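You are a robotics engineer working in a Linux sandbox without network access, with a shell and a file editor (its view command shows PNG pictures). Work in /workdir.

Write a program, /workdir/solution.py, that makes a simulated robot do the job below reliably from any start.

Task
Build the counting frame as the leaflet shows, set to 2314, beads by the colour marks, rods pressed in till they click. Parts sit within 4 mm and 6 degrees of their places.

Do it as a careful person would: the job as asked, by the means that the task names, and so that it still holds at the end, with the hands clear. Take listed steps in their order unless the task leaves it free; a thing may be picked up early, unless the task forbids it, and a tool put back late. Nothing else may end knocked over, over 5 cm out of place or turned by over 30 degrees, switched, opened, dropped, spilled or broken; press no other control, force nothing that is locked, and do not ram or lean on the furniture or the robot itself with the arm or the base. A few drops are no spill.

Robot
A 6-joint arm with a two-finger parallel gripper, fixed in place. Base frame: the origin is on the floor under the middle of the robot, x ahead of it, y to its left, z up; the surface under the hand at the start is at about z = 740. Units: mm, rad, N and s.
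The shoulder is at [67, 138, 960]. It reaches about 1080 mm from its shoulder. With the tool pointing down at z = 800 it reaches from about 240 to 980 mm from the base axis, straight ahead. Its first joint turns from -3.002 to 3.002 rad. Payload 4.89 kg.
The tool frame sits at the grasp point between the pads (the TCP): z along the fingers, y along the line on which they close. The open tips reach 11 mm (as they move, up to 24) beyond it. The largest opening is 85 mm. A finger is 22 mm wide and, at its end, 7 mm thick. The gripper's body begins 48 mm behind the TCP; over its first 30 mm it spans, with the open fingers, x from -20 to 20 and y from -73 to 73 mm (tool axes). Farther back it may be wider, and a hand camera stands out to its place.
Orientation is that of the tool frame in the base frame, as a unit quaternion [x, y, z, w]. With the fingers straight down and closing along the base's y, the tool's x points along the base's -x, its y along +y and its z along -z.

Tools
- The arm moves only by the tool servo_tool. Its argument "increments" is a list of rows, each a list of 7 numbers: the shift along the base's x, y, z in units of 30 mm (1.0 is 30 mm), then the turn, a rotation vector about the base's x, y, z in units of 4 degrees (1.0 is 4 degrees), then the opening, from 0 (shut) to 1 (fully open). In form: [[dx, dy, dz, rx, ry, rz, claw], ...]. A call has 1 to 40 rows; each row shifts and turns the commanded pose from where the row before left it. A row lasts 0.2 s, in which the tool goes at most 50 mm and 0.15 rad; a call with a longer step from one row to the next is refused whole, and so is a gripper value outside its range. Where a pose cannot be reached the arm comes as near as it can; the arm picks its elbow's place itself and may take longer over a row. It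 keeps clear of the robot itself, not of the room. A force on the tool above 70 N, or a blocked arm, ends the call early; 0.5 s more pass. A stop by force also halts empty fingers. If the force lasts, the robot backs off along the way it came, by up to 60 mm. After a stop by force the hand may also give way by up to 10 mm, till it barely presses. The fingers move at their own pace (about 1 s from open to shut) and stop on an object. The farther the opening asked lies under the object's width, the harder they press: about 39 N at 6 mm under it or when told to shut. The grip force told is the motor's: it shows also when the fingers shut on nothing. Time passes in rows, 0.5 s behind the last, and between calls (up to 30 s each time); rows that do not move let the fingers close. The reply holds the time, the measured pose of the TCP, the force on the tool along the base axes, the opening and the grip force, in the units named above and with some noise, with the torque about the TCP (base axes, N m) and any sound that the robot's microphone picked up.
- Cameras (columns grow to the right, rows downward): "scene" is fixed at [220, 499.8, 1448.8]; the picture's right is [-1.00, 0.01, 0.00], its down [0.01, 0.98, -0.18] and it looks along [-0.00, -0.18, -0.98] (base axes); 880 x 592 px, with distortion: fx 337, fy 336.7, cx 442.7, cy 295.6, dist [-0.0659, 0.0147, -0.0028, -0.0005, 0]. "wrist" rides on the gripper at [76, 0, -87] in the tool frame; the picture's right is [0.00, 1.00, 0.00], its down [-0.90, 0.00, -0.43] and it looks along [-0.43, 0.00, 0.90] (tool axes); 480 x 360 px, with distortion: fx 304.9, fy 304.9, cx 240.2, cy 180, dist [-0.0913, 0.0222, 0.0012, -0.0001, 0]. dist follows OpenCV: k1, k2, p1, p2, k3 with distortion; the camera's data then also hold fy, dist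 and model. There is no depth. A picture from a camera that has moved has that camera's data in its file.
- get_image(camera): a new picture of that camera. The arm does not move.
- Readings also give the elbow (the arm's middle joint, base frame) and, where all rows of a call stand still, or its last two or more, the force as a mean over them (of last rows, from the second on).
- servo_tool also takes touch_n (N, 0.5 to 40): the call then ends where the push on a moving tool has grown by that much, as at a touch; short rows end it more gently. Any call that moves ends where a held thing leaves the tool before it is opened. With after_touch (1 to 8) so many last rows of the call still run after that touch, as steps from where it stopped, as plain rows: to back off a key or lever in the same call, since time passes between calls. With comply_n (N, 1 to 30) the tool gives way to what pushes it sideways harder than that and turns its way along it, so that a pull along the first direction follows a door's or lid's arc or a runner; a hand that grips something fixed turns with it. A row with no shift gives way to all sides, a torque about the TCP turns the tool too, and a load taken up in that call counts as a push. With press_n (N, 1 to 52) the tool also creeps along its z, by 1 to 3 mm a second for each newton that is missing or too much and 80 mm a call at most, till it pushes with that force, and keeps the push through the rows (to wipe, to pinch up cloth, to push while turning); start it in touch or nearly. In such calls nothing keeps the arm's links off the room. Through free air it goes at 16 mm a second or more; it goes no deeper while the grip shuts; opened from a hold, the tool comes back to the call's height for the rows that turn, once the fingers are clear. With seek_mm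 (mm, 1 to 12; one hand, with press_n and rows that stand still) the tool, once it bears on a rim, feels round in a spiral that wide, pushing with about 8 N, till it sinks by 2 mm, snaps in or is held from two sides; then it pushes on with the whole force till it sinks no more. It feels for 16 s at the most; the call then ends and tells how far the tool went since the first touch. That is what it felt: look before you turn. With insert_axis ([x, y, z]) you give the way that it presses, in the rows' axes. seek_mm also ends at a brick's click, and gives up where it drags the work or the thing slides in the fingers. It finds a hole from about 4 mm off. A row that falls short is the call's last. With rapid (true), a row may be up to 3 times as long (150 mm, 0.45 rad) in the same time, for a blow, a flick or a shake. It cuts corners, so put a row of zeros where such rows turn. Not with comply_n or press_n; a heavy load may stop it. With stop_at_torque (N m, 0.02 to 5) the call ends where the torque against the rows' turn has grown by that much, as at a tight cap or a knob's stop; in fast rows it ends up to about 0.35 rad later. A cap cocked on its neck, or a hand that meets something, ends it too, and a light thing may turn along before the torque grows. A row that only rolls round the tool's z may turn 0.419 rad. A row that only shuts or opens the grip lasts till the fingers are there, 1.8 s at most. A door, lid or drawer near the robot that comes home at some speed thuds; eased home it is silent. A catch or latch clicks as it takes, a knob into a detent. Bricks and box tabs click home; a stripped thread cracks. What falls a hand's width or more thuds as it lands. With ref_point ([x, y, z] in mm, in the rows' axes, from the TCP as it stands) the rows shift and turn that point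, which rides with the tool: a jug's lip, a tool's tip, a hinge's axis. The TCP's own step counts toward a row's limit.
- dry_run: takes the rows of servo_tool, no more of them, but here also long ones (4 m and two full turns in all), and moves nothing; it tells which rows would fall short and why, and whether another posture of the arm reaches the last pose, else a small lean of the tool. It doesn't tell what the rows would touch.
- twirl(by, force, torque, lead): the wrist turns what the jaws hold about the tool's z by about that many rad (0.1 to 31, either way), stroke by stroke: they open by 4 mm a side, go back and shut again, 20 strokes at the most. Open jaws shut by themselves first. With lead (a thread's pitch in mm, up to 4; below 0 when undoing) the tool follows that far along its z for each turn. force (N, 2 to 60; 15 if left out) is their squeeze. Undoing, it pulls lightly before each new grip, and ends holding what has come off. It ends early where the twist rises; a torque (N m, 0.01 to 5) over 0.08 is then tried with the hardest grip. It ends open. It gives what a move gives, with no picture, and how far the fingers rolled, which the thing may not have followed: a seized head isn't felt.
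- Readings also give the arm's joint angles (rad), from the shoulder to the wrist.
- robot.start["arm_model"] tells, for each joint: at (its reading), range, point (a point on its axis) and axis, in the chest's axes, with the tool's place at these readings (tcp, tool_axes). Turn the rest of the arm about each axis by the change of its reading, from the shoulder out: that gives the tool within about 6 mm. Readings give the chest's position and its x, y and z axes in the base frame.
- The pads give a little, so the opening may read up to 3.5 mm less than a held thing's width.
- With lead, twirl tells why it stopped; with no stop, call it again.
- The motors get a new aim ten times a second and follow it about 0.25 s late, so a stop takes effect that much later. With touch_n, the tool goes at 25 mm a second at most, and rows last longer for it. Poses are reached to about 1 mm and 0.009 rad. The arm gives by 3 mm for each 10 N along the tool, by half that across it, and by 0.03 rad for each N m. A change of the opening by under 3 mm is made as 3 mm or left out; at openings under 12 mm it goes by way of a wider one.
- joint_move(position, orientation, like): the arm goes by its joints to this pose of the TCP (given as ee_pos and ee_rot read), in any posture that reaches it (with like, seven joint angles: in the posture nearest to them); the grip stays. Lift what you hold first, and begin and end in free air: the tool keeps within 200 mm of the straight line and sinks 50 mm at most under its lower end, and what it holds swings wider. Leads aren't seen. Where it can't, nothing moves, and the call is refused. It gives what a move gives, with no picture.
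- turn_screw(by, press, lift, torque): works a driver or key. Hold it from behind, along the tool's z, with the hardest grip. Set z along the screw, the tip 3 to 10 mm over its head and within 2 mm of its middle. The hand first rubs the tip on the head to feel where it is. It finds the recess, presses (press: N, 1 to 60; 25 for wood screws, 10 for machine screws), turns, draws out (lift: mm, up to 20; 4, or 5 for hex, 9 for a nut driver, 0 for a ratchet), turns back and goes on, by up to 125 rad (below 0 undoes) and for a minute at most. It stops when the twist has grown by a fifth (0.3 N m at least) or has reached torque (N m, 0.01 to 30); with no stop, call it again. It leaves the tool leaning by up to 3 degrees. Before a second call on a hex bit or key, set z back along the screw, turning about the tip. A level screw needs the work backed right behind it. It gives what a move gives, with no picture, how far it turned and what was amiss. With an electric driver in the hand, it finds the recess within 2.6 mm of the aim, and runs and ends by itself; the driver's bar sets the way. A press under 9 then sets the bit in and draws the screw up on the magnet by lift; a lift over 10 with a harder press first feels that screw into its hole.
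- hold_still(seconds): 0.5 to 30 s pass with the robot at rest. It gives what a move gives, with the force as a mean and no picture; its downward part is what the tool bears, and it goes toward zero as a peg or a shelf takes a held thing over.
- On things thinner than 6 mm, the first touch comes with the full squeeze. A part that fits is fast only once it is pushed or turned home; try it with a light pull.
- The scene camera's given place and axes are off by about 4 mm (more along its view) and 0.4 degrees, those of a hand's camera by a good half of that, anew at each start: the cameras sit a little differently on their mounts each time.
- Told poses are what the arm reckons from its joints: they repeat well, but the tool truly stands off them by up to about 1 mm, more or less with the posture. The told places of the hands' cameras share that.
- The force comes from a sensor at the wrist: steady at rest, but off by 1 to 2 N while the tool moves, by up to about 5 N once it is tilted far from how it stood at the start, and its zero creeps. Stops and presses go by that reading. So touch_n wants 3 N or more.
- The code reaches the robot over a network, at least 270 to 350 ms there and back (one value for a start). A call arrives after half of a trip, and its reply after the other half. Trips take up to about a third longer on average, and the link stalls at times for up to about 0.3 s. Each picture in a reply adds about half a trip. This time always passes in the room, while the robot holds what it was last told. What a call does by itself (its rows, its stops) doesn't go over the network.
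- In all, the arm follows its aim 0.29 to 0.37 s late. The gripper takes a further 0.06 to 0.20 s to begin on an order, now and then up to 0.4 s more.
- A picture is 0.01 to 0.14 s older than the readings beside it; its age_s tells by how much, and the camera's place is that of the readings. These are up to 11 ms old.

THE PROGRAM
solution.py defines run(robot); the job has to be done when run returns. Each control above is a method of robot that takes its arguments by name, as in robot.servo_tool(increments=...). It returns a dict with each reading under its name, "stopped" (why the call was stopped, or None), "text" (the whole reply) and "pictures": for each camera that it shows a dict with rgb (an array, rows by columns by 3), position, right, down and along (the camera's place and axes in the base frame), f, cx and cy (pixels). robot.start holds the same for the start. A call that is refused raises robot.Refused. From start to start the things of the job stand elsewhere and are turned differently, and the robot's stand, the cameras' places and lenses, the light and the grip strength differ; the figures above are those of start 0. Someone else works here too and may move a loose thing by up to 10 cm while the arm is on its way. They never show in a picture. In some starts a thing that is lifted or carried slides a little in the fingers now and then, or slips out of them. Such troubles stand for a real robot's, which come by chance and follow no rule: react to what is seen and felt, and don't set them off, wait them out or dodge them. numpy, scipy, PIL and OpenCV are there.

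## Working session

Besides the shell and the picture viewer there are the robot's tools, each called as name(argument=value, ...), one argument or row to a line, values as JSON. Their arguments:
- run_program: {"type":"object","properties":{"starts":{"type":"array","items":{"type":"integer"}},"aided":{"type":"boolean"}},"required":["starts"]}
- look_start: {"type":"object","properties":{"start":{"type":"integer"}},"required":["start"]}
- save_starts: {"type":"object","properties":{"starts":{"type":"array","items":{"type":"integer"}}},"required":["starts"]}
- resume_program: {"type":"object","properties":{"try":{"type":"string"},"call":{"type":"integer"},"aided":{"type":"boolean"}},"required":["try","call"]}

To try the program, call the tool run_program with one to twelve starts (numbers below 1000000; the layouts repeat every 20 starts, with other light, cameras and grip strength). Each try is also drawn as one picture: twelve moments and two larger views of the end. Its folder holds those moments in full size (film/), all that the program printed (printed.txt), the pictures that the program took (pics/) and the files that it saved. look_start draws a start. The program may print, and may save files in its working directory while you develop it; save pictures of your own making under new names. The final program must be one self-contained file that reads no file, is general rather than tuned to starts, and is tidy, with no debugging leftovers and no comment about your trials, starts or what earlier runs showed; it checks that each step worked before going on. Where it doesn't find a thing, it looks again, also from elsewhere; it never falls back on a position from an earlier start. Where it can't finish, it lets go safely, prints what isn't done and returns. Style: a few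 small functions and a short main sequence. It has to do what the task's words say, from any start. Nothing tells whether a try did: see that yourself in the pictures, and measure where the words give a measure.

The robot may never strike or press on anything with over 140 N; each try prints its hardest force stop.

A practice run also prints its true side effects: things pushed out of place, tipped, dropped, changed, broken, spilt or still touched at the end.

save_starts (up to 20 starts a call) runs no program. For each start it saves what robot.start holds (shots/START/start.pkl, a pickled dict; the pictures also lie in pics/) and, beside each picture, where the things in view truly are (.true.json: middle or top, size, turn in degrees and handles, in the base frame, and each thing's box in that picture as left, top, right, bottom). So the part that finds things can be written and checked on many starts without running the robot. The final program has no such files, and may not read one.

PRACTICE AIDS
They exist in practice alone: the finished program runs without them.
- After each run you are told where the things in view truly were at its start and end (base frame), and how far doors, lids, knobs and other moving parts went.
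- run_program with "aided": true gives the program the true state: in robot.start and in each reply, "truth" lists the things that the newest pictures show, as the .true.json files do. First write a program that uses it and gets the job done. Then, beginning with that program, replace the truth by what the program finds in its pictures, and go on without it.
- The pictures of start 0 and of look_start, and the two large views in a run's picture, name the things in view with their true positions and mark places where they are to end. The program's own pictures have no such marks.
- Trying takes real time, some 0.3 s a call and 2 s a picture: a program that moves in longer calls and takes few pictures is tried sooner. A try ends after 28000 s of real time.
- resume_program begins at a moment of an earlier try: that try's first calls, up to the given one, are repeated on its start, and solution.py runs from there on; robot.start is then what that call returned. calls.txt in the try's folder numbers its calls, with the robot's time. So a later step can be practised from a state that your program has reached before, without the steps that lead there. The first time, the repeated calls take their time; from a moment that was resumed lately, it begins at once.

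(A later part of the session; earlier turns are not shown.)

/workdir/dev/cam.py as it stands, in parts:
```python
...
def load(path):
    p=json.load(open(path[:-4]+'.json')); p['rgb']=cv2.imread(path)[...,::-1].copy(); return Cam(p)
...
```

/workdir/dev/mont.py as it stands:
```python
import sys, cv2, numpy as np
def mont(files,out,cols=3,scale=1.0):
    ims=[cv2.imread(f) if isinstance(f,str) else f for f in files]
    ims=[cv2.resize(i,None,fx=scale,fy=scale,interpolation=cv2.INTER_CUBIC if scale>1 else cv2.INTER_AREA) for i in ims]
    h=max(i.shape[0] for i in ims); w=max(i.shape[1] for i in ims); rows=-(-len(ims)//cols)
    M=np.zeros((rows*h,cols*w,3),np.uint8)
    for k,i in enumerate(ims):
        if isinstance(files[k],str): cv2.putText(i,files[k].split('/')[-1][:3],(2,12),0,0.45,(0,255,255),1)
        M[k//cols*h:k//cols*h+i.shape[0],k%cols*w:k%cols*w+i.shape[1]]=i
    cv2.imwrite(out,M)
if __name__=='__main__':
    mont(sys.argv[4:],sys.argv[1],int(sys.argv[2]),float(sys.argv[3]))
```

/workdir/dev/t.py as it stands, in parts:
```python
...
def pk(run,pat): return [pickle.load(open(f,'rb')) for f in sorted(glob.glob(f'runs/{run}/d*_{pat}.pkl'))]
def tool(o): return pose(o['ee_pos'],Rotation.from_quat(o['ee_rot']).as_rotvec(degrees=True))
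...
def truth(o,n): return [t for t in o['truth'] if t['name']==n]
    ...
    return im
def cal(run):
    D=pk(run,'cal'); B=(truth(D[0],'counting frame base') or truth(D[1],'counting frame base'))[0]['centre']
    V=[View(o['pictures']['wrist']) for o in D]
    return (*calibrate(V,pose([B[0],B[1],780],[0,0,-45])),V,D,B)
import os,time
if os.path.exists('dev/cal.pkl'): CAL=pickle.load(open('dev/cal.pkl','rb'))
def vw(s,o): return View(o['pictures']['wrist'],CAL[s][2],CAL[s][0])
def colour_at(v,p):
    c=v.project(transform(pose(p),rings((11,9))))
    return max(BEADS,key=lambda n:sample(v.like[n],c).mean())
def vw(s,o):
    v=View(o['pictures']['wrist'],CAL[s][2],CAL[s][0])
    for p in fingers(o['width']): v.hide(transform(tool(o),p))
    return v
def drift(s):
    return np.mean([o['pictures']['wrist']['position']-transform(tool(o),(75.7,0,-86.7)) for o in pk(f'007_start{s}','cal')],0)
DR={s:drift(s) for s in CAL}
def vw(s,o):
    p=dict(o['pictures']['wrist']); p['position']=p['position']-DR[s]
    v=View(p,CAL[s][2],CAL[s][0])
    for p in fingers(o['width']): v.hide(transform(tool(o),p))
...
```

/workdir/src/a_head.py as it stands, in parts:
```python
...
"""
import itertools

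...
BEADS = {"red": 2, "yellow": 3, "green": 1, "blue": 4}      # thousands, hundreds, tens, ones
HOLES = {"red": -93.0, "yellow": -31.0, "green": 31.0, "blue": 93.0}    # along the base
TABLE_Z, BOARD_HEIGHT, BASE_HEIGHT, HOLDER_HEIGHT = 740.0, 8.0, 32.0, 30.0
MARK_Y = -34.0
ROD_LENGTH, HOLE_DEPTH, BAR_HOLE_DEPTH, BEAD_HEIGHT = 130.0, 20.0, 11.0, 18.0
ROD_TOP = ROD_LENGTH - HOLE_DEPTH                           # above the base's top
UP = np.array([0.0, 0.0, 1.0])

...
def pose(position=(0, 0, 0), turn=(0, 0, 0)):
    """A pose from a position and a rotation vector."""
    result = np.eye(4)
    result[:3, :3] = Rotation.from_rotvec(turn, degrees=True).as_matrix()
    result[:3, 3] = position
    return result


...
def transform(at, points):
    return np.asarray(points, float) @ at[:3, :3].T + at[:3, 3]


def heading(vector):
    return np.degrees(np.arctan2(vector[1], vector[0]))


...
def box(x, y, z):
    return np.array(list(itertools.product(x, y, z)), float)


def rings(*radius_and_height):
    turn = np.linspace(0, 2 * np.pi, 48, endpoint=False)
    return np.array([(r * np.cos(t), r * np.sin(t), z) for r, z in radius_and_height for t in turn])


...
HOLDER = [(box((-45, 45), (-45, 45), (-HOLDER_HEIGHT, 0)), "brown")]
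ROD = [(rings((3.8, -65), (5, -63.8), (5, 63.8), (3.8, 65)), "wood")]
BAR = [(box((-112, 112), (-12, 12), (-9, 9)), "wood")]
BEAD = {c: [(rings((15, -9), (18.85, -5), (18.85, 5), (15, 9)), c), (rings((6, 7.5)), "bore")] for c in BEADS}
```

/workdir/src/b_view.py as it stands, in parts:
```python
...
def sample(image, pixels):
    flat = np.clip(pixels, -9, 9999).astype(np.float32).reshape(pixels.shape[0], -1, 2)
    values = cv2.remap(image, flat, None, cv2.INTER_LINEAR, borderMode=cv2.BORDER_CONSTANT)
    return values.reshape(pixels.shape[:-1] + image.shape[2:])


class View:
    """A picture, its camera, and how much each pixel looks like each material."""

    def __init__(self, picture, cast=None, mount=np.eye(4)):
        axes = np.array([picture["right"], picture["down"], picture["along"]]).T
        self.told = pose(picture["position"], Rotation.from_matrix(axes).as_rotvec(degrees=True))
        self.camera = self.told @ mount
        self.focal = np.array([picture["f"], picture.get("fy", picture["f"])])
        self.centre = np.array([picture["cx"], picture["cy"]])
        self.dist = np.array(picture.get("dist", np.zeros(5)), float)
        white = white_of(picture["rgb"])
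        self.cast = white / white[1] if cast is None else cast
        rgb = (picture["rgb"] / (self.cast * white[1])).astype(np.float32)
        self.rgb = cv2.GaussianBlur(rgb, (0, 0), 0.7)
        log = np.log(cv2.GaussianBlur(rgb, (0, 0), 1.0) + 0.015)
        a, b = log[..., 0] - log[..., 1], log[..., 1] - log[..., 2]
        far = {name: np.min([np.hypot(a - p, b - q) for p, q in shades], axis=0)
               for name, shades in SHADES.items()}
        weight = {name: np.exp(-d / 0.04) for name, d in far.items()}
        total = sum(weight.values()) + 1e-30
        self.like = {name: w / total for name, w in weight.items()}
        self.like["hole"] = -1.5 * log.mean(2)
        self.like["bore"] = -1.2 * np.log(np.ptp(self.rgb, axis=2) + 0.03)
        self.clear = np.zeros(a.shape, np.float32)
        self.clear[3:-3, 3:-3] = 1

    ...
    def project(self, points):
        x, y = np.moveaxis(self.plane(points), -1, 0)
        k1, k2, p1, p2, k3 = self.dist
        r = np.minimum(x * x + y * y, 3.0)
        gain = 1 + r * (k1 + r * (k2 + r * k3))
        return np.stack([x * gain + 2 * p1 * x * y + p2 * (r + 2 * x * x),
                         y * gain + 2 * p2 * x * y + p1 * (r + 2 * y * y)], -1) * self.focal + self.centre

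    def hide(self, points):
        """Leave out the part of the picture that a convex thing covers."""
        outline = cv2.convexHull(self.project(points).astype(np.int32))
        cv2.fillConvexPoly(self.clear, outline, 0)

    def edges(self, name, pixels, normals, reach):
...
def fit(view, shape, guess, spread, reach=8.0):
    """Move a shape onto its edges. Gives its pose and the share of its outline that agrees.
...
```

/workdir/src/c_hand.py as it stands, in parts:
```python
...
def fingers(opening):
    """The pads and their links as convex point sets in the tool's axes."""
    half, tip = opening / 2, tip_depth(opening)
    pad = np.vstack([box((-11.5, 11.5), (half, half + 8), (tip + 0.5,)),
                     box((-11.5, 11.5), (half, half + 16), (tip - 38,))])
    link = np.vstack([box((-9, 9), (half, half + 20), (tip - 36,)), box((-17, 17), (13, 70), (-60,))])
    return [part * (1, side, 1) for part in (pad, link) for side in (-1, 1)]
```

View /workdir/pics/m.png

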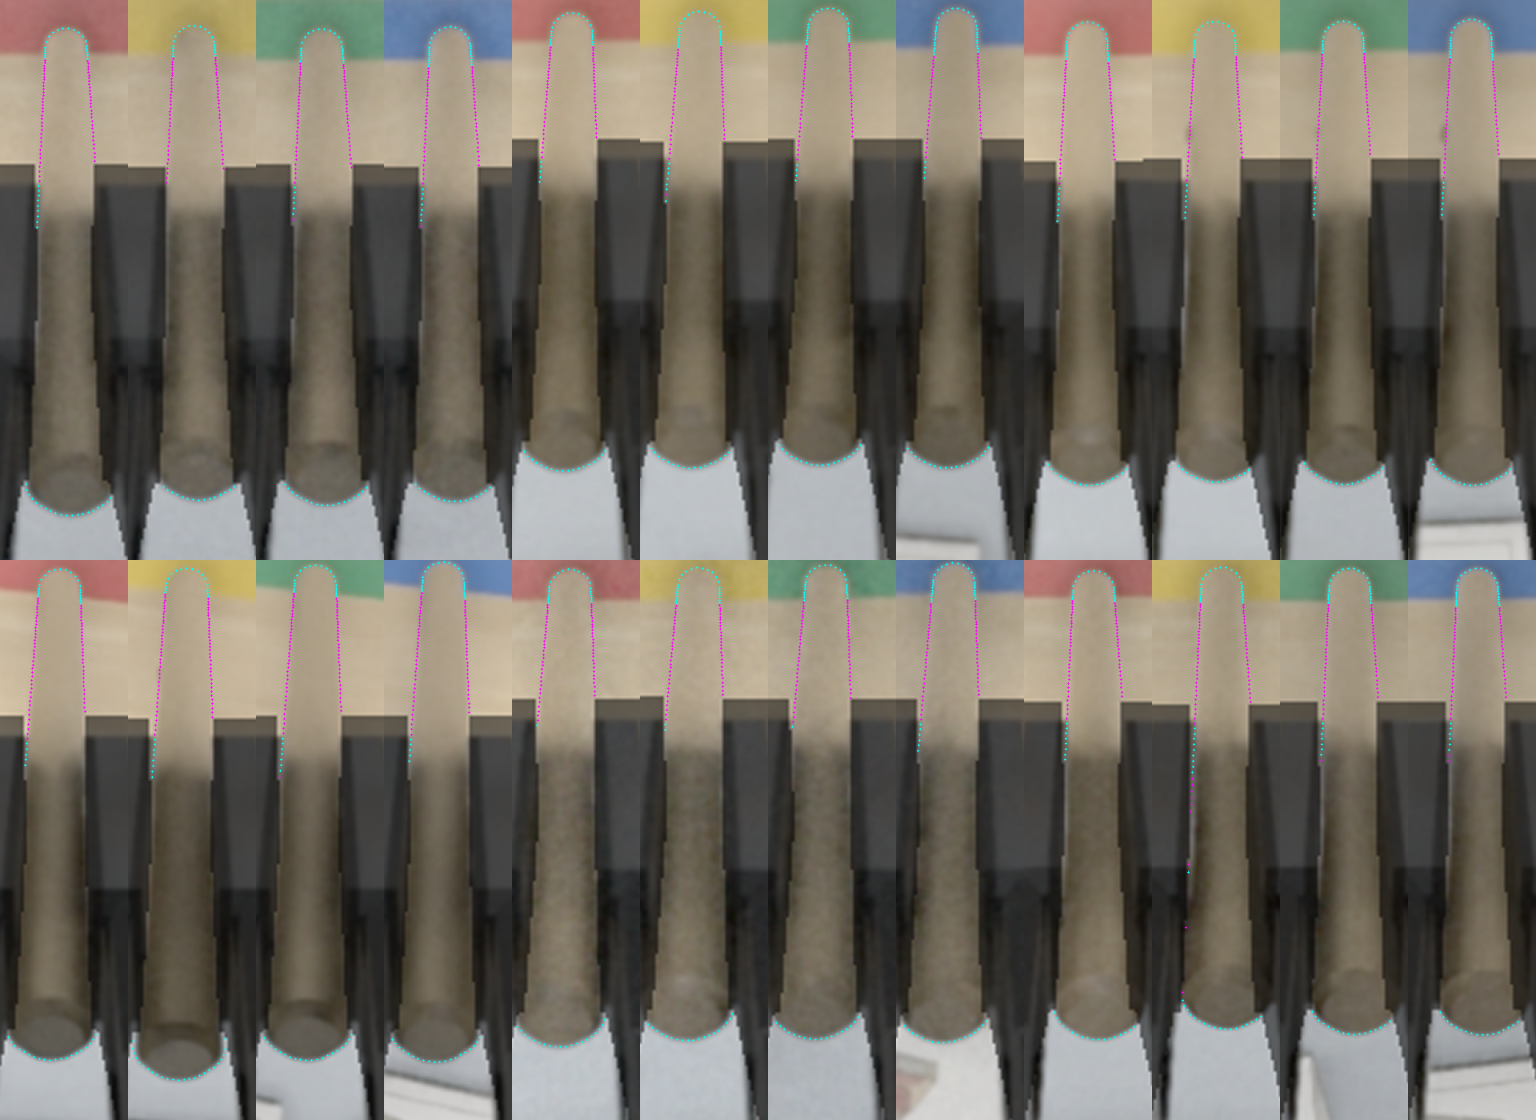

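```bash
cd /workdir && python3 - <<'E'
exec(open('dev/t.py').read())
import json
S=[pickle.load(open(f'shots/{s}/start.pkl','rb')) for s in range(20)]
print(S[0].keys()); print(S[0]['arm_model'])
print([tuple(np.round(s['chest position'])) for s in S])
print([tuple(np.round(s['ee_pos'])) for s in S])
print(glob.glob('shots/0/pics/*'))
u=np.array([1,-1,0])/2**.5; v=np.array([1,1,0])/2**.5
for s in range(20):
    T={}
    for f in glob.glob(f'shots/{s}/pics/*.true.json'):
        J=json.load(open(f)); J=J if isinstance(J,list) else J['things']
        for t in J: T[(t['name'],tuple(t.get('centre') or t.get('middle') or t.get('top')))]=t
    B=[np.array(k[1]) for k in T if k[0]=='top bar'][0]+135.3*v
    P=np.array([k[1] for k in T if k[0]=='counting bead'])
    d=np.linalg.norm(P[:,None]-P,axis=2)+np.eye(len(P))*999
    print(s,len(P),'mind',d.min().round(),'rmax',np.hypot(P[:,0],P[:,1]).max().round(),' '.join(f'({(p-B)@u:.0f},{(p-B)@v:.0f},{p[2]:.0f})' for p in P))
E
```

```text
dict_keys(['stopped', 'text', 'clock', 'ee_pos', 'ee_rot', 'force', 'wrist_torque', 'width', 'grip_force', 'joint angles', 'elbow', 'chest position', 'chest axes', 'pictures', 'arm_model'])
{'at': [-0.05131, 0.03718, 0.0, 1.8888, 1.92632, 1.57097, -0.05166], 'range': [[-2.96706, 2.96706], [-1.65806, 1.95477], [0.0, 0.0], [0.03491, 2.86234], [-1.15192, 4.76475], [-2.96706, 2.96706], [-3.05433, 3.05433]], 'point': [[60.0, 0.0, 0.0], [67.1, 137.8, 0.0], [67.1, 137.8, 0.0], [76.1, 6.2, 424.7], [443.2, -12.7, 288.4], [449.7, 114.2, 288.4], [549.6, 109.0, 188.5]], 'axis': [[0.0, 0.0, 1.0], [0.0513, 0.9987, 0.0], [0.0, 0.0, 0.0], [0.0513, 0.9987, 0.0], [-0.0513, -0.9987, 0.0], [-0.9987, 0.0513, -0.0005], [0.0005, -0.0003, -1.0]], 'slides': [False, False, False, False, False, False, False], 'tcp': [549.7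, 109.0, 46.4], 'tool_axes': [[-1.0, -0.0004, -0.0005], [-0.0004, 1.0, -0.0003], [0.0005, -0.0003, -1.0]]}
[(np.float64(-0.0), np.float64(-0.0), np.float64(960.0)), (np.float64(0.0), np.float64(0.0), np.float64(960.0)), (np.float64(-0.0), np.float64(0.0), np.float64(960.0)), (np.float64(-0.0), np.float64(-0.0), np.float64(960.0)), (np.float64(-0.0), np.float64(0.0), np.float64(960.0)), (np.float64(0.0), np.float64(-0.0), np.float64(960.0)), (np.float64(-0.0), np.float64(-0.0), np.float64(960.0)), (np.float64(-0.0), np.float64(0.0), np.float64(960.0)), (np.float64(0.0), np.float64(-0.0), np.float64(960.0)), (np.float64(0.0), np.float64(0.0), np.float64(960.0)), (np.float64(-0.0), np.float64(-0.0), np.float64(960.0)), (np.float64(-0.0), np.float64(-0.0), np.float64(960.0)), (np.float64(0.0), np.float64(-0.0), np.float64(960.0)), (np.float64(-0.0), np.float64(-0.0), np.float64(960.0)), (np.float64(0.0), np.float64(-0.0), np.float64(960.0)), (np.float64(0.0), np.float64(0.0), np.float64(960.0)), (np.float64(-0.0), np.float64(-0.0), np.float64(960.0)), (np.float64(-0.0), np.float64(0.0), np.float64(960.0)), (np.float64(0.0), np.float64(-0.0), np.float64(960.0)), (np.float64(0.0), np.float64(0.0), np.float64(960.0))]
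[(np.float64(550.0), np.float64(109.0), np.float64(1006.0)), (np.float64(452.0), np.float64(244.0), np.float64(1091.0)), (np.float64(185.0), np.float64(573.0), np.float64(1037.0)), (np.float64(119.0), np.float64(612.0), np.float64(1014.0)), (np.float64(18.0), np.float64(595.0), np.float64(1085.0)), (np.float64(287.0), np.float64(409.0), np.float64(1063.0)), (np.float64(490.0), np.float64(406.0), np.float64(1050.0)), (np.float64(547.0), np.float64(131.0), np.float64(1042.0)), (np.float64(528.0), np.float64(105.0), np.float64(1088.0)), (np.float64(549.0), np.float64(-10.0), np.float64(1070.0)), (np.float64(377.0), np.float64(304.0), np.float64(1064.0)), (np.float64(-13.0), np.float64(585.0), np.float64(999.0)), (np.float64(414.0), np.float64(254.0), np.float64(1066.0)), (np.float64(212.0), np.float64(461.0), np.float64(1058.0)), (np.float64(112.0), np.float64(457.0), np.float64(1018.0)), (np.float64(528.0), np.float64(190.0), np.float64(1042.0)), (np.float64(134.0), np.float64(611.0), np.float64(1037.0)), (np.float64(448.0), np.float64(459.0), np.float64(1074.0)), (np.float64(415.0), np.float64(429.0), np.float64(1072.0)), (np.float64(536.0), np.float64(164.0), np.float64(1081.0))]
['shots/0/pics/000_wrist.true.json', 'shots/0/pics/000_scene.png', 'shots/0/pics/000_wrist.json', 'shots/0/pics/000_scene.json', 'shots/0/pics/000_scene.true.json', 'shots/0/pics/000_wrist.png']
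0 10 mind 77.0 rmax 832.0 (195,60,757) (-300,-147,757) (388,-30,749) (-270,-65,757) (190,-140,757) (386,77,749) (-192,-74,757) (310,-106,757) (-185,-152,757) (195,-39,757)
1 10 mind 67.0 rmax 861.0 (194,59,757) (-305,-123,757) (296,-21,757) (-271,-65,757) (190,-141,757) (330,61,753) (-192,-76,757) (303,-123,757) (-185,-152,757) (195,-41,757)
2 10 mind 77.0 rmax 982.0 (195,60,757) (-275,-150,757) (370,-43,749) (-286,-67,757) (190,-140,757) (397,63,749) (-192,-75,757) (368,-135,749) (-185,-152,757) (195,-41,757)
3 10 mind 77.0 rmax 974.0 (194,59,757) (-298,-175,757) (395,-103,749) (-270,-66,757) (190,-141,757) (388,107,749) (-192,-76,757) (368,-28,749) (-185,-153,757) (195,-41,757)
4 10 mind 77.0 rmax 949.0 (194,59,757) (-276,-151,757) (310,-17,757) (-270,-66,757) (190,-141,757) (368,116,749) (-192,-76,757) (340,-149,749) (-185,-152,757) (195,-41,757)
5 10 mind 77.0 rmax 970.0 (195,60,757) (-295,-160,757) (286,-1,757) (-269,-65,757) (190,-140,757) (368,65,749) (-192,-75,757) (298,-153,757) (-185,-152,757) (195,-41,757)
6 10 mind 77.0 rmax 942.0 (194,59,757) (-276,-151,757) (320,15,755) (-293,-53,757) (190,-141,757) (375,104,749) (-192,-76,757) (313,-148,757) (-185,-152,757) (195,-41,757)
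7 10 mind 70.0 rmax 895.0 (195,60,757) (-297,-131,757) (369,-70,749) (-270,-66,757) (190,-140,757) (297,67,757) (-192,-75,757) (388,-159,749) (-185,-153,757) (195,-41,757)
8 10 mind 77.0 rmax 913.0 (195,60,757) (-301,-143,757) (402,-2,749) (-271,-65,757) (190,-140,757) (272,70,757) (-192,-74,757) (313,-94,757) (-185,-152,757) (194,-40,757)
9 10 mind 77.0 rmax 1002.0 (195,60,757) (-275,-150,757) (392,-45,749) (-269,-65,757) (190,-140,757) (373,98,749) (-192,-75,757) (322,-116,755) (-185,-152,757) (195,-41,757)
10 10 mind 77.0 rmax 969.0 (195,60,757) (-292,-190,757) (307,-1,757) (-270,-66,757) (190,-140,757) (309,83,757) (-192,-75,757) (323,-92,754) (-185,-152,757) (195,-41,757)
11 10 mind 74.0 rmax 842.0 (195,60,757) (-275,-150,757) (397,-13,749) (-270,-66,757) (190,-140,757) (391,61,749) (-192,-76,757) (269,-120,757) (-185,-152,757) (195,-41,757)
12 10 mind 70.0 rmax 1001.0 (195,60,757) (-293,-140,757) (380,32,749) (-269,-65,757) (190,-140,757) (366,101,749) (-192,-75,757) (351,-60,749) (-185,-152,757) (195,-41,757)
13 10 mind 77.0 rmax 990.0 (195,60,757) (-293,-157,757) (293,-8,757) (-269,-65,757) (190,-140,757) (383,-0,749) (-192,-75,757) (313,-112,757) (-185,-152,757) (195,-41,757)
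14 10 mind 77.0 rmax 947.0 (195,60,757) (-301,-147,757) (350,-33,749) (-295,-38,757) (190,-140,757) (333,58,751) (-192,-75,757) (402,-105,749) (-185,-152,757) (195,-41,757)
15 10 mind 78.0 rmax 807.0 (195,60,757) (-288,-186,757) (383,-89,749) (-269,-65,757) (190,-140,757) (293,45,757) (-192,-75,757) (293,-164,757) (-185,-153,757) (195,-41,757)
16 10 mind 77.0 rmax 891.0 (195,60,757) (-275,-150,757) (375,-1,749) (-270,-66,757) (190,-140,757) (353,133,749) (-192,-76,757) (379,-147,749) (-185,-152,757) (195,-41,757)
17 10 mind 68.0 rmax 881.0 (195,60,757) (-293,-197,755) (325,-31,754) (-269,-65,757) (190,-140,757) (348,124,749) (-192,-75,757) (325,-99,754) (-185,-152,757) (195,-41,757)
18 10 mind 71.0 rmax 949.0 (194,59,757) (-276,-151,757) (379,-22,749) (-270,-66,757) (190,-141,757) (344,127,749) (-192,-76,757) (380,-93,749) (-185,-152,757) (195,-41,757)
19 10 mind 77.0 rmax 930.0 (195,60,757) (-303,-173,757) (374,-79,749) (-288,-55,757) (190,-140,757) (332,109,752) (-192,-75,757) (269,-120,757) (-185,-152,757) (195,-41,757)
```

```bash
cd /workdir && python3 - <<'E'
exec(open('dev/t.py').read())
import json
u=np.array([1,-1,0])/2**.5; v=np.array([1,1,0])/2**.5
for s in range(20):
    T={}
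    for f in glob.glob(f'shots/{s}/pics/*.true.json'):
        J=json.load(open(f)); J=J if isinstance(J,list) else J['things']
        for t in J: T[(t['name'],tuple(t.get('centre') or t.get('middle') or t.get('top')))]=t
    B=[np.array(k[1]) for k in T if k[0]=='top bar'][0]+135.3*v
    P=np.array([k[1] for k in T if k[0]=='counting bead'])
    out=[]
    for k,t in T.items():
        if k[0] in ('counting bead','top bar','wooden rod','counting frame base'): continue
        L=transform(np.linalg.inv(pose(k[1],UP*t['yaw'])),P)
        d=np.linalg.norm(np.maximum(abs(L[:,:2])-np.array(t['size'][:2])/2,0),axis=1).min()
        out.append(f"{k[0][:9]} ({(k[1]-B)@u:.0f},{(k[1]-B)@v:.0f}) {np.int_(t['size'])} y{t['yaw']+45:.0f} d{d:.0f}")
    print(s,' | '.join(out))
E
```

```text
0 
1 Traceback (most recent call last):
  File "<stdin>", line 14, in <module>
KeyError: 'yaw'
```

```bash
cd /workdir && python3 - <<'E'
exec(open('dev/t.py').read())
import json
u=np.array([1,-1,0])/2**.5; v=np.array([1,1,0])/2**.5
for s in range(20):
    T={}
    for f in glob.glob(f'shots/{s}/pics/*.true.json'):
        J=json.load(open(f)); J=J if isinstance(J,list) else J['things']
        for t in J: T[(t['name'],tuple(t.get('centre') or t.get('middle') or t.get('top')))]=t
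    B=[np.array(k[1]) for k in T if k[0]=='top bar'][0]+135.3*v
    P=np.array([k[1] for k in T if k[0]=='counting bead'])
    out=[]
    for k,t in T.items():
        if k[0] in ('counting bead','top bar','wooden rod','counting frame base'): continue
        yaw=[t[q] for q in t if 'turn' in q or q=='yaw'][0]
        L=transform(np.linalg.inv(pose(k[1],UP*yaw)),P)
        d=np.linalg.norm(np.maximum(abs(L[:,:2])-np.array(t['size'][:2])/2,0),axis=1).min()
        out.append(f"{k[0][:9]} ({(k[1]-B)@u:.0f},{(k[1]-B)@v:.0f}) {np.int_(t['size'])} y{yaw+45:.0f} d{d:.0f}")
    print(s,' | '.join(out))
for s in CAL:
    T={(t['name'],tuple(t['centre'])):t for o in pk(f'007_start{s}','survey') for t in o['truth'] if t['name'] not in ('counting bead','top bar','wooden rod')}
    B=CAL[s][1][:3,3]
    print(s,' | '.join(f"{k[0][:9]} ({(k[1]-B)@u:.0f},{(k[1]-B)@v:.0f}) {np.int_(t['size'])} y{t['yaw']+45:.0f}" for k,t in T.items()))
E
```

```text
0 
1 Traceback (most recent call last):
  File "<stdin>", line 14, in <module>
IndexError: list index out of range
```

```bash
cd /workdir && python3 - <<'E'
exec(open('dev/t.py').read())
import json
u=np.array([1,-1,0])/2**.5; v=np.array([1,1,0])/2**.5
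for s in range(20):
    T={}
    for f in glob.glob(f'shots/{s}/pics/*.true.json'):
        J=json.load(open(f)); J=J if isinstance(J,list) else J['things']
        for t in J: T[(t['name'],tuple(t.get('centre') or t.get('middle') or t.get('top')))]=t
    B=[np.array(k[1]) for k in T if k[0]=='top bar'][0]+135.3*v
    P=np.array([k[1] for k in T if k[0]=='counting bead'])
    out=[]
    for k,t in T.items():
        if k[0] in ('counting bead','top bar','wooden rod','counting frame base'): continue
        if 'yaw' not in t: out.append(str({a:b for a,b in t.items() if 'box' not in a})[:90]); continue
        L=transform(np.linalg.inv(pose(k[1],UP*t['yaw'])),P)
        d=np.linalg.norm(np.maximum(abs(L[:,:2])-np.array(t['size'][:2])/2,0),axis=1).min()
        out.append(f"{k[0][:9]} ({(k[1]-B)@u:.0f},{(k[1]-B)@v:.0f}) {np.int_(t['size'])} y{t['yaw']+45:.0f} d{d:.0f}")
    print(s,' | '.join(out))
for s in CAL:
    T={(t['name'],tuple(t.get('centre',[0,0,0]))):t for o in pk(f'007_start{s}','survey') for t in o['truth'] if t['name'] not in ('counting bead','top bar','wooden rod')}
    B=CAL[s][1][:3,3]
    print(s,' | '.join(f"{k[0][:9]} ({(k[1]-B)@u:.0f},{(k[1]-B)@v:.0f}) {np.int_(t['size'])} y{t['yaw']+45:.0f}" for k,t in T.items() if 'yaw' in t))
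E
```

```text
0 
1 
2 {'name': 'yellow t-shirt', 'centre': [235.0, 886.0, 792.0], 'corners': [[226.0, 754.0, 787
3 {'name': 'yellow t-shirt', 'centre': [200.0, 851.0, 792.0], 'corners': [[191.0, 719.0, 787
4 {'name': 'yellow t-shirt', 'centre': [200.0, 780.0, 792.0], 'corners': [[191.0, 648.0, 787
5 craft boa (-0,-41) [630 300   8] y0 d0
6 
7 craft boa (-0,-41) [630 300   8] y0 d0
8 
9 {'name': 'room door lever', 'centre': [900.0, -209.0, 1021.0], 'handles': [[933.0, -285.0,
10 
11 {'name': 'yellow t-shirt', 'centre': [129.0, 780.0, 792.0], 'corners': [[120.0, 648.0, 787
12 craft boa (1,-40) [630 300   8] y0 d0
13 {'name': 'yellow t-shirt', 'centre': [341.0, 780.0, 792.0], 'corners': [[332.0, 648.0, 787
14 {'name': 'yellow t-shirt', 'centre': [271.0, 780.0, 792.0], 'corners': [[262.0, 648.0, 787
15 craft boa (-0,-41) [630 300   8] y0 d0
16 {'name': 'yellow t-shirt', 'centre': [129.0, 780.0, 792.0], 'corners': [[120.0, 648.0, 787
17 
18 
19 craft boa (-0,-41) [630 300   8] y0 d0
0 rod holde (-240,44) [90 90 30] y0 | counting  (-0,-1) [270  94  32] y0
6 rod holde (-239,45) [90 90 30] y0 | counting  (1,-0) [270  94  32] y0
9 rod holde (-239,46) [90 90 30] y0 | counting  (1,1) [270  94  32] y0
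10 rod holde (-241,46) [90 90 30] y0 | counting  (-1,1) [270  94  32] y0
15 rod holde (-241,45) [90 90 30] y0 | counting  (-1,-1) [270  94  32] y0
17 rod holde (-240,47) [90 90 30] y0 | counting  (0,1) [270  94  32] y0
```

```bash
cd /workdir && python3 - <<'E'
exec(open('dev/t.py').read())
import json
u=np.array([1,-1,0])/2**.5; v=np.array([1,1,0])/2**.5
def st(p,z):
    w=np.array([p[0]-60,p[1],z+242-960]); return np.hypot(np.sqrt(w[0]**2+w[1]**2-138**2)-100,w[2])
for s in range(20):
    T={}
    for f in glob.glob(f'shots/{s}/pics/*.true.json'):
        J=json.load(open(f)); J=J if isinstance(J,list) else J['things']
        for t in J: T[(t['name'],tuple(t.get('centre') or t.get('middle') or t.get('top')))]=t
    B=[np.array(k[1]) for k in T if k[0]=='top bar'][0]+135.3*v
    P=np.array([k[1] for k in T if k[0]=='counting bead']); R=np.array([k[1] for k in T if k[0]=='wooden rod'])
    print(s,B[:2].round(),'hole930',max(st(B+x*u,930) for x in (-93,93)).round(),'rods 862/900/1010',[np.sort([st(r,z) for r in R]).round() for z in (862,900,1010)],'bead',[np.sort([st(r,z) for r in P]).round()[-2:] for z in (770,830)])
E
```

```text
0 [449. 520.] hole930 593.0 rods 862/900/1010 [array([633., 655., 679., 701.]), array([643., 665., 689., 710.]), array([682., 703., 725., 746.])] bead [array([598., 666.]), array([606., 674.])]
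1 [556. 414.] hole930 586.0 rods 862/900/1010 [array([583., 597., 634., 647.]), array([594., 607., 644., 656.]), array([636., 649., 683., 695.])] bead [array([635., 694.]), array([643., 701.])]
2 [591. 591.] hole930 724.0 rods 862/900/1010 [array([753., 771., 803., 819.]), array([762., 779., 811., 827.]), array([795., 812., 842., 858.])] bead [array([757., 818.]), array([764., 824.])]
3 [556. 556.] hole930 677.0 rods 862/900/1010 [array([707., 725., 756., 772.]), array([715., 733., 764., 780.]), array([751., 768., 798., 813.])] bead [array([707., 809.]), array([714., 816.])]
4 [556. 485.] hole930 624.0 rods 862/900/1010 [array([644., 660., 694., 709.]), array([654., 669., 703., 718.]), array([692., 707., 739., 753.])] bead [array([669., 783.]), array([676., 790.])]
5 [626. 485.] hole930 679.0 rods 862/900/1010 [array([680., 693., 731., 743.]), array([690., 701., 740., 751.]), array([726., 738., 774., 785.])] bead [array([732., 804.]), array([738., 810.])]
6 [556. 485.] hole930 624.0 rods 862/900/1010 [array([644., 660., 694., 709.]), array([654., 669., 703., 718.]), array([692., 707., 739., 753.])] bead [array([671., 776.]), array([678., 782.])]
7 [591. 450.] hole930 632.0 rods 862/900/1010 [array([632., 645., 683., 694.]), array([642., 655., 692., 703.]), array([681., 694., 728., 739.])] bead [array([684., 729.]), array([691., 736.])]
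8 [591. 520.] hole930 671.0 rods 862/900/1010 [array([692., 707., 742., 756.]), array([701., 716., 750., 764.]), array([737., 751., 784., 798.])] bead [array([737., 750.]), array([744., 756.])]
9 [626. 485.] hole930 679.0 rods 862/900/1010 [array([680., 693., 731., 743.]), array([690., 701., 740., 751.]), array([726., 738., 774., 785.])] bead [array([732., 836.]), array([738., 842.])]
10 [591. 591.] hole930 724.0 rods 862/900/1010 [array([753., 771., 803., 819.]), array([762., 779., 811., 827.]), array([795., 812., 842., 858.])] bead [array([757., 807.]), array([764., 813.])]
11 [485. 485.] hole930 582.0 rods 862/900/1010 [array([613., 634., 661., 681.]), array([623., 643., 671., 690.]), array([663., 683., 709., 726.])] bead [array([612., 675.]), array([620., 682.])]
12 [626. 485.] hole930 679.0 rods 862/900/1010 [array([680., 693., 731., 743.]), array([690., 701., 740., 751.]), array([726., 738., 774., 785.])] bead [array([781., 835.]), array([787., 841.])]
13 [697. 485.] hole930 737.0 rods 862/900/1010 [array([721., 730., 772., 781.]), array([730., 738., 780., 789.]), array([765., 773., 813., 821.])] bead [array([796., 823.]), array([802., 829.])]
14 [626. 485.] hole930 679.0 rods 862/900/1010 [array([680., 693., 731., 743.]), array([690., 701., 740., 751.]), array([726., 738., 774., 785.])] bead [array([732., 782.]), array([738., 788.])]
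15 [520. 450.] hole930 576.0 rods 862/900/1010 [array([597., 614., 647., 662.]), array([607., 624., 656., 671.]), array([649., 665., 695., 709.])] bead [array([620., 640.]), array([628., 648.])]
16 [485. 485.] hole930 582.0 rods 862/900/1010 [array([613., 634., 661., 681.]), array([623., 643., 671., 690.]), array([663., 683., 709., 726.])] bead [array([612., 726.]), array([620., 733.])]
17 [520. 379.] hole930 539.0 rods 862/900/1010 [array([536., 551., 585., 600.]), array([547., 562., 596., 610.]), array([593., 606., 638., 651.])] bead [array([588., 713.]), array([597., 720.])]
18 [556. 485.] hole930 624.0 rods 862/900/1010 [array([644., 660., 694., 709.]), array([654., 669., 703., 718.]), array([692., 707., 739., 753.])] bead [array([669., 784.]), array([676., 790.])]
19 [591. 379.] hole930 598.0 rods 862/900/1010 [array([574., 584., 625., 634.]), array([584., 595., 635., 644.]), array([627., 637., 675., 683.])] bead [array([655., 762.]), array([662., 769.])]
```

```bash
cd /workdir && python3 - <<'E'
s=open('src/b_view.py').read()
s=s.replace('''    def hide(self, points):
        """Leave out the part of the picture that a convex thing covers."""
        outline = cv2.convexHull(self.project(points).astype(np.int32))
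        cv2.fillConvexPoly(self.clear, outline, 0)
''','''    def without(self, *solids):
        """The same view, less what these convex point sets cover."""
        other = copy.copy(self)
        other.clear = self.clear.copy()
        for points in solids:
            cv2.fillConvexPoly(other.clear, cv2.convexHull(self.project(points).astype(np.int32)), 0)
        return other

    def shows(self, name, points):
        """How much the picture looks like a material at those of these points that are in sight."""
        pixels = self.project(points)
        clear = sample(self.clear, pixels)
        return (sample(self.like[name], pixels) * clear).sum() / max(clear.sum(), 0.5)

    def plan(self, name, z):
        """Where a material shows, laid flat at height z: a grid of points and a mask on it."""
        if z not in self.grids:
            ticks = np.arange(-self.extent, self.extent, PLAN_STEP)
            x, y = np.meshgrid(ticks + self.middle[0], ticks + self.middle[1])
            points = np.stack([x, y, np.full_like(x, z)], -1)
            self.grids[z] = points, self.project(points)
        points, pixels = self.grids[z]
        return points, (sample(self.like[name] * self.clear, pixels) > 0.5).astype(np.uint8)
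''')
s=s.replace('def __init__(self, picture, cast=None, mount=np.eye(4)):','def __init__(self, picture, middle, extent=420, cast=None, mount=np.eye(4), drift=0.0):')
s=s.replace('''        self.told = pose(picture["position"], Rotation''','''        self.middle, self.extent, self.grids = middle, extent, {}
        self.told = pose(picture["position"] - drift, Rotation''')
s=s.replace('''        self.like["hole"]''','''        self.like["thing"] = np.clip(1 - 2 * self.like["grey"], 0, 1)
        self.like["hole"]''')
open('src/b_view.py','w').write(s)
s=open('src/a_head.py').read()
s=s.replace('import itertools','import copy\nimport itertools')
s=s.replace('UP = np.array([0.0, 0.0, 1.0])','BOARD_Z = TABLE_Z + BOARD_HEIGHT\nBASE_Z = BOARD_Z + BASE_HEIGHT\nPLAN_STEP = 2.0                                             # grid of a picture laid flat\nUP = np.array([0.0, 0.0, 1.0])')
open('src/a_head.py','w').write(s)
E
cat > src/d_find.py <<'E'


# ---------------------------------------------------------------- finding the parts

def disc(radius):
    size = 2 * int(radius / PLAN_STEP) + 1
    return cv2.getStructuringElement(cv2.MORPH_ELLIPSE, (size, size))


def outlines(mask, gap):
    """The outer outlines in a mask, with gaps of this width bridged."""
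    closed = cv2.morphologyEx(mask, cv2.MORPH_CLOSE, disc(gap / 2))
    return cv2.findContours(closed, cv2.RETR_EXTERNAL, cv2.CHAIN_APPROX_NONE)[0]


def patches(view, name, z, gap=0):
    """Each patch of a material at height z: its pose (x along it), its length and its width."""
    points, mask = view.plan(name, z)
    for outline in outlines(mask, gap):
        centre, (a, b), turn = cv2.minAreaRect(outline)
        at = pose(points[0, 0] + np.append(centre, 0) * PLAN_STEP, UP * (turn + 90 * (b > a)))
        yield at, (max(a, b) + 1) * PLAN_STEP, (min(a, b) + 1) * PLAN_STEP


def best_fit(view, shape, guesses, spread, enough=0.85, reach=8.0):
    """Try guesses until one fits well; gives the best pose and its share."""
    best = None, -1.0
    for guess in guesses:
        best = max(best, fit(view, shape, guess, spread, reach), key=lambda result: result[1])
        if best[1] > enough:
            break
    return best


def distinct(poses, apart):
    kept = []
    for at in poses:
        if all(np.linalg.norm(at[:3, 3] - other[:3, 3]) > apart for other in kept):
            kept.append(at)
    return kept


def find_frames(view):
    """Likely poses of the base, the best first, from pairs of its colour marks."""
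    marks = [(x, at[:3, 3]) for colour, x in HOLES.items()
             for at, length, width in patches(view, colour, BASE_Z) if 25 < length < 75 and width < 45]
    scored = []
    for (x, p), (x2, p2) in itertools.combinations(marks, 2):
        if x2 > x and abs(np.linalg.norm(p2 - p) - (x2 - x)) < 15:
            at = pose((p + p2) / 2, UP * heading(p2 - p)) @ pose((-(x + x2) / 2, -MARK_Y, 0))
            score = sum(view.shows(c, transform(at, box((h - 15, h, h + 15), (MARK_Y,), (0,))))
                        for c, h in HOLES.items())
            wood = view.shows("wood", transform(at, box((-120, -62, 0, 62, 120), (-12, 10, 30), (0,))))
            scored.append((score * wood, at))
    return distinct([at for score, at in sorted(scored, key=lambda s: -s[0]) if score > 0.8], 30)


def find_beads(view, colour):
    points, mask = view.plan(colour, BOARD_Z + 9)
    filled = cv2.drawContours(np.zeros_like(mask), outlines(mask, 5), -1, 1, cv2.FILLED)
    depth = cv2.GaussianBlur(cv2.distanceTransform(filled, cv2.DIST_L2, 5), (0, 0), 1) * PLAN_STEP
    peaks = (depth == cv2.dilate(depth, disc(14))) & (depth > 6) & (depth < 30)
    beads = []
    for at in distinct([pose(p) for p in points[peaks]], 14):
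        tipped = [at @ pose(UP * 10, 90 * np.array([np.cos(t), np.sin(t), 0])) for t in np.radians((0, 45, 90, 135))]
        bead, share = best_fit(view, BEAD[colour], [at] + tipped, (10, 10, 8, 12, 12, 0), 0.7)
        if share > 0.62 and TABLE_Z - 10 < bead[2, 3] < BASE_Z + 35:
            beads.append(bead)
    return distinct(beads, 15)


def find_holders(view):
    for at, length, width in patches(view, "brown", BOARD_Z + HOLDER_HEIGHT, 16):
        if width > 70 and length < 150:
            guesses = [at @ pose(turn=UP * turn) for turn in (0, 20, -20, 45)]
            holder, share = best_fit(view, HOLDER, guesses, (10, 10, 1, 0, 0, 10), 0.6, 14)
            if share > 0.45:
                yield holder


def find_standing_rods(view):
    rods = []
    for holder in find_holders(view):
        for slot in box((-26, 26), (-26, 26), (43,)):
            at = holder @ pose(slot)
            if min(view.shows("wood", transform(at, box((0,), (0,), (z, z + 4, z + 8)))) for z in (-38, 0, 52)) > 0.5:
                rod, share = fit(view, ROD, at, (1, 1, 1, 0.5, 0.5, 0), 4)
                if share > 0.4:
                    rods.append(rod)
    return rods


def find_lying_rods(view):
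    rods = []
    for at, length, width in patches(view, "wood", BOARD_Z + 5):
        if 100 < length < 160 and width < 20:
            rod, share = fit(view, ROD, at @ pose(turn=(0, 90, 0)), (5, 5, 10, 5, 5, 0))
            if share > 0.6:
                rods.append(rod)
    return rods


def find_bars(view):
    bars = []
    for at, length, width in patches(view, "wood", BOARD_Z + 9):
        if 190 < length < 270 and 15 < width < 50:
            bar, share = fit(view, BAR, at, (10, 10, 3, 0, 2, 5))
            if share > 0.6:
                bars.append(bar)
    return bars


def count_beads(view, frame, colour):
    """How many beads are on a rod, by how high their colour reaches behind it."""
    hole = transform(frame, (HOLES[colour], 0, 0))
    behind = pose(hole, UP * heading(hole - view.camera[:3, 3]))
    tops = [transform(behind, box((10,), (-9, 9), (BEAD_HEIGHT * n,))) for n in range(1, 6)]
    return sum(view.shows(colour, top) > 0.5 for top in tops)
E
python3 - <<'E'
s=open('/workdir/dev/t.py').read()
s=s[:s.index('def cal(run)')]+'''
import os,time
CAL=pickle.load(open('dev/cal.pkl','rb'))
def colour_at(v,p):
    c=v.project(transform(pose(p),rings((11,9))))
    return max(BEADS,key=lambda n:sample(v.like[n],c).mean())
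def drift(s):
    return np.mean([o['pictures']['wrist']['position']-transform(tool(o),(75.7,0,-86.7)) for o in pk(f'007_start{s}','cal')],0)
DR={s:drift(s) for s in CAL}
def vw(s,o):
    v=View(o['pictures']['wrist'],o['ee_pos'],420,CAL[s][2],CAL[s][0],DR[s])
    return v.without(*[transform(tool(o),p) for p in fingers(o['width'])])
def tr(s,t): return t['centre']+CAL[s][3]-DR[s]
def nearest(o,n,p): return min(truth(o,n),key=lambda t:np.linalg.norm(np.array(t['centre'])-p))
def fr(s): return pose(-DR[s])@CAL[s][1]
'''
open('/workdir/dev/t.py','w').write(s)
E
cat > dev/t8.py <<'E'
exec(open('dev/t.py').read())
import json
v_=np.array([1,1,0])/2**.5
for s in range(20):
    S=pickle.load(open(f'shots/{s}/start.pkl','rb')); T={}
    for f in glob.glob(f'shots/{s}/pics/*.true.json'):
        J=json.load(open(f)); J=J if isinstance(J,list) else J['things']
        for t in J: T[t['name']]=t
    B=np.array(T['top bar']['centre'])+135.3*v_+[0,0,23]
    t=time.time()
    print(s,*[(c,[((a[:3,3]-B)[:2].round(),round(heading(a[:3,0]))) for a in find_frames(View(S['pictures'][c],S['ee_pos'],800))]) for c in ('scene','wrist')],round(time.time()-t,1))
E
python3 dev/t8.py | sed 's/array//g'
```

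```text
0 ('scene', [(([1., 0.]), -44)]) ('wrist', []) 0.3
1 ('scene', [(([ 3., -5.]), -45)]) ('wrist', [(([-5., -2.]), -44)]) 0.3
2 ('scene', [(([9., 5.]), -46)]) ('wrist', [(([-2.,  5.]), -44)]) 0.3
3 ('scene', [(([-0.,  3.]), -46)]) ('wrist', [(([ 4., -2.]), -44)]) 0.3
4 ('scene', [(([ 6., -1.]), -46)]) ('wrist', [(([-4., -4.]), -44)]) 0.3
5 ('scene', [(([-0., -8.]), -45)]) ('wrist', [(([-2., -1.]), -45)]) 0.3
6 ('scene', [(([11., 13.]), -46)]) ('wrist', [(([-4.,  0.]), -44)]) 0.3
7 ('scene', [(([ 5., -8.]), -45)]) ('wrist', [(([-1.,  0.]), -45)]) 0.3
8 ('scene', [(([ 1., 14.]), -45)]) ('wrist', []) 0.3
9 ('scene', []) ('wrist', []) 0.3
10 ('scene', [(([ 0., -1.]), -44)]) ('wrist', [(([-3., -3.]), -46)]) 0.3
11 ('scene', [(([-12.,   7.]), -45)]) ('wrist', []) 0.3
12 ('scene', [(([ 3., -1.]), -44)]) ('wrist', [(([3., 3.]), -44)]) 0.3
13 ('scene', [(([-2.,  2.]), -45)]) ('wrist', [(([-0., -0.]), -44)]) 0.3
14 ('scene', []) ('wrist', []) 0.3
15 ('scene', [(([ 6., -7.]), -46)]) ('wrist', [(([ 1., -4.]), -45)]) 0.3
16 ('scene', [(([-3.,  1.]), -44)]) ('wrist', [(([-4.,  2.]), -44)]) 0.3
17 ('scene', [(([1., 5.]), -44)]) ('wrist', [(([-4.,  1.]), -45)]) 0.3
18 ('scene', [(([-3., -7.]), -45)]) ('wrist', [(([ 2., -3.]), -46)]) 0.3
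19 ('scene', [(([-2., -3.]), -45)]) ('wrist', [(([ 5., -1.]), -45)]) 0.2
```

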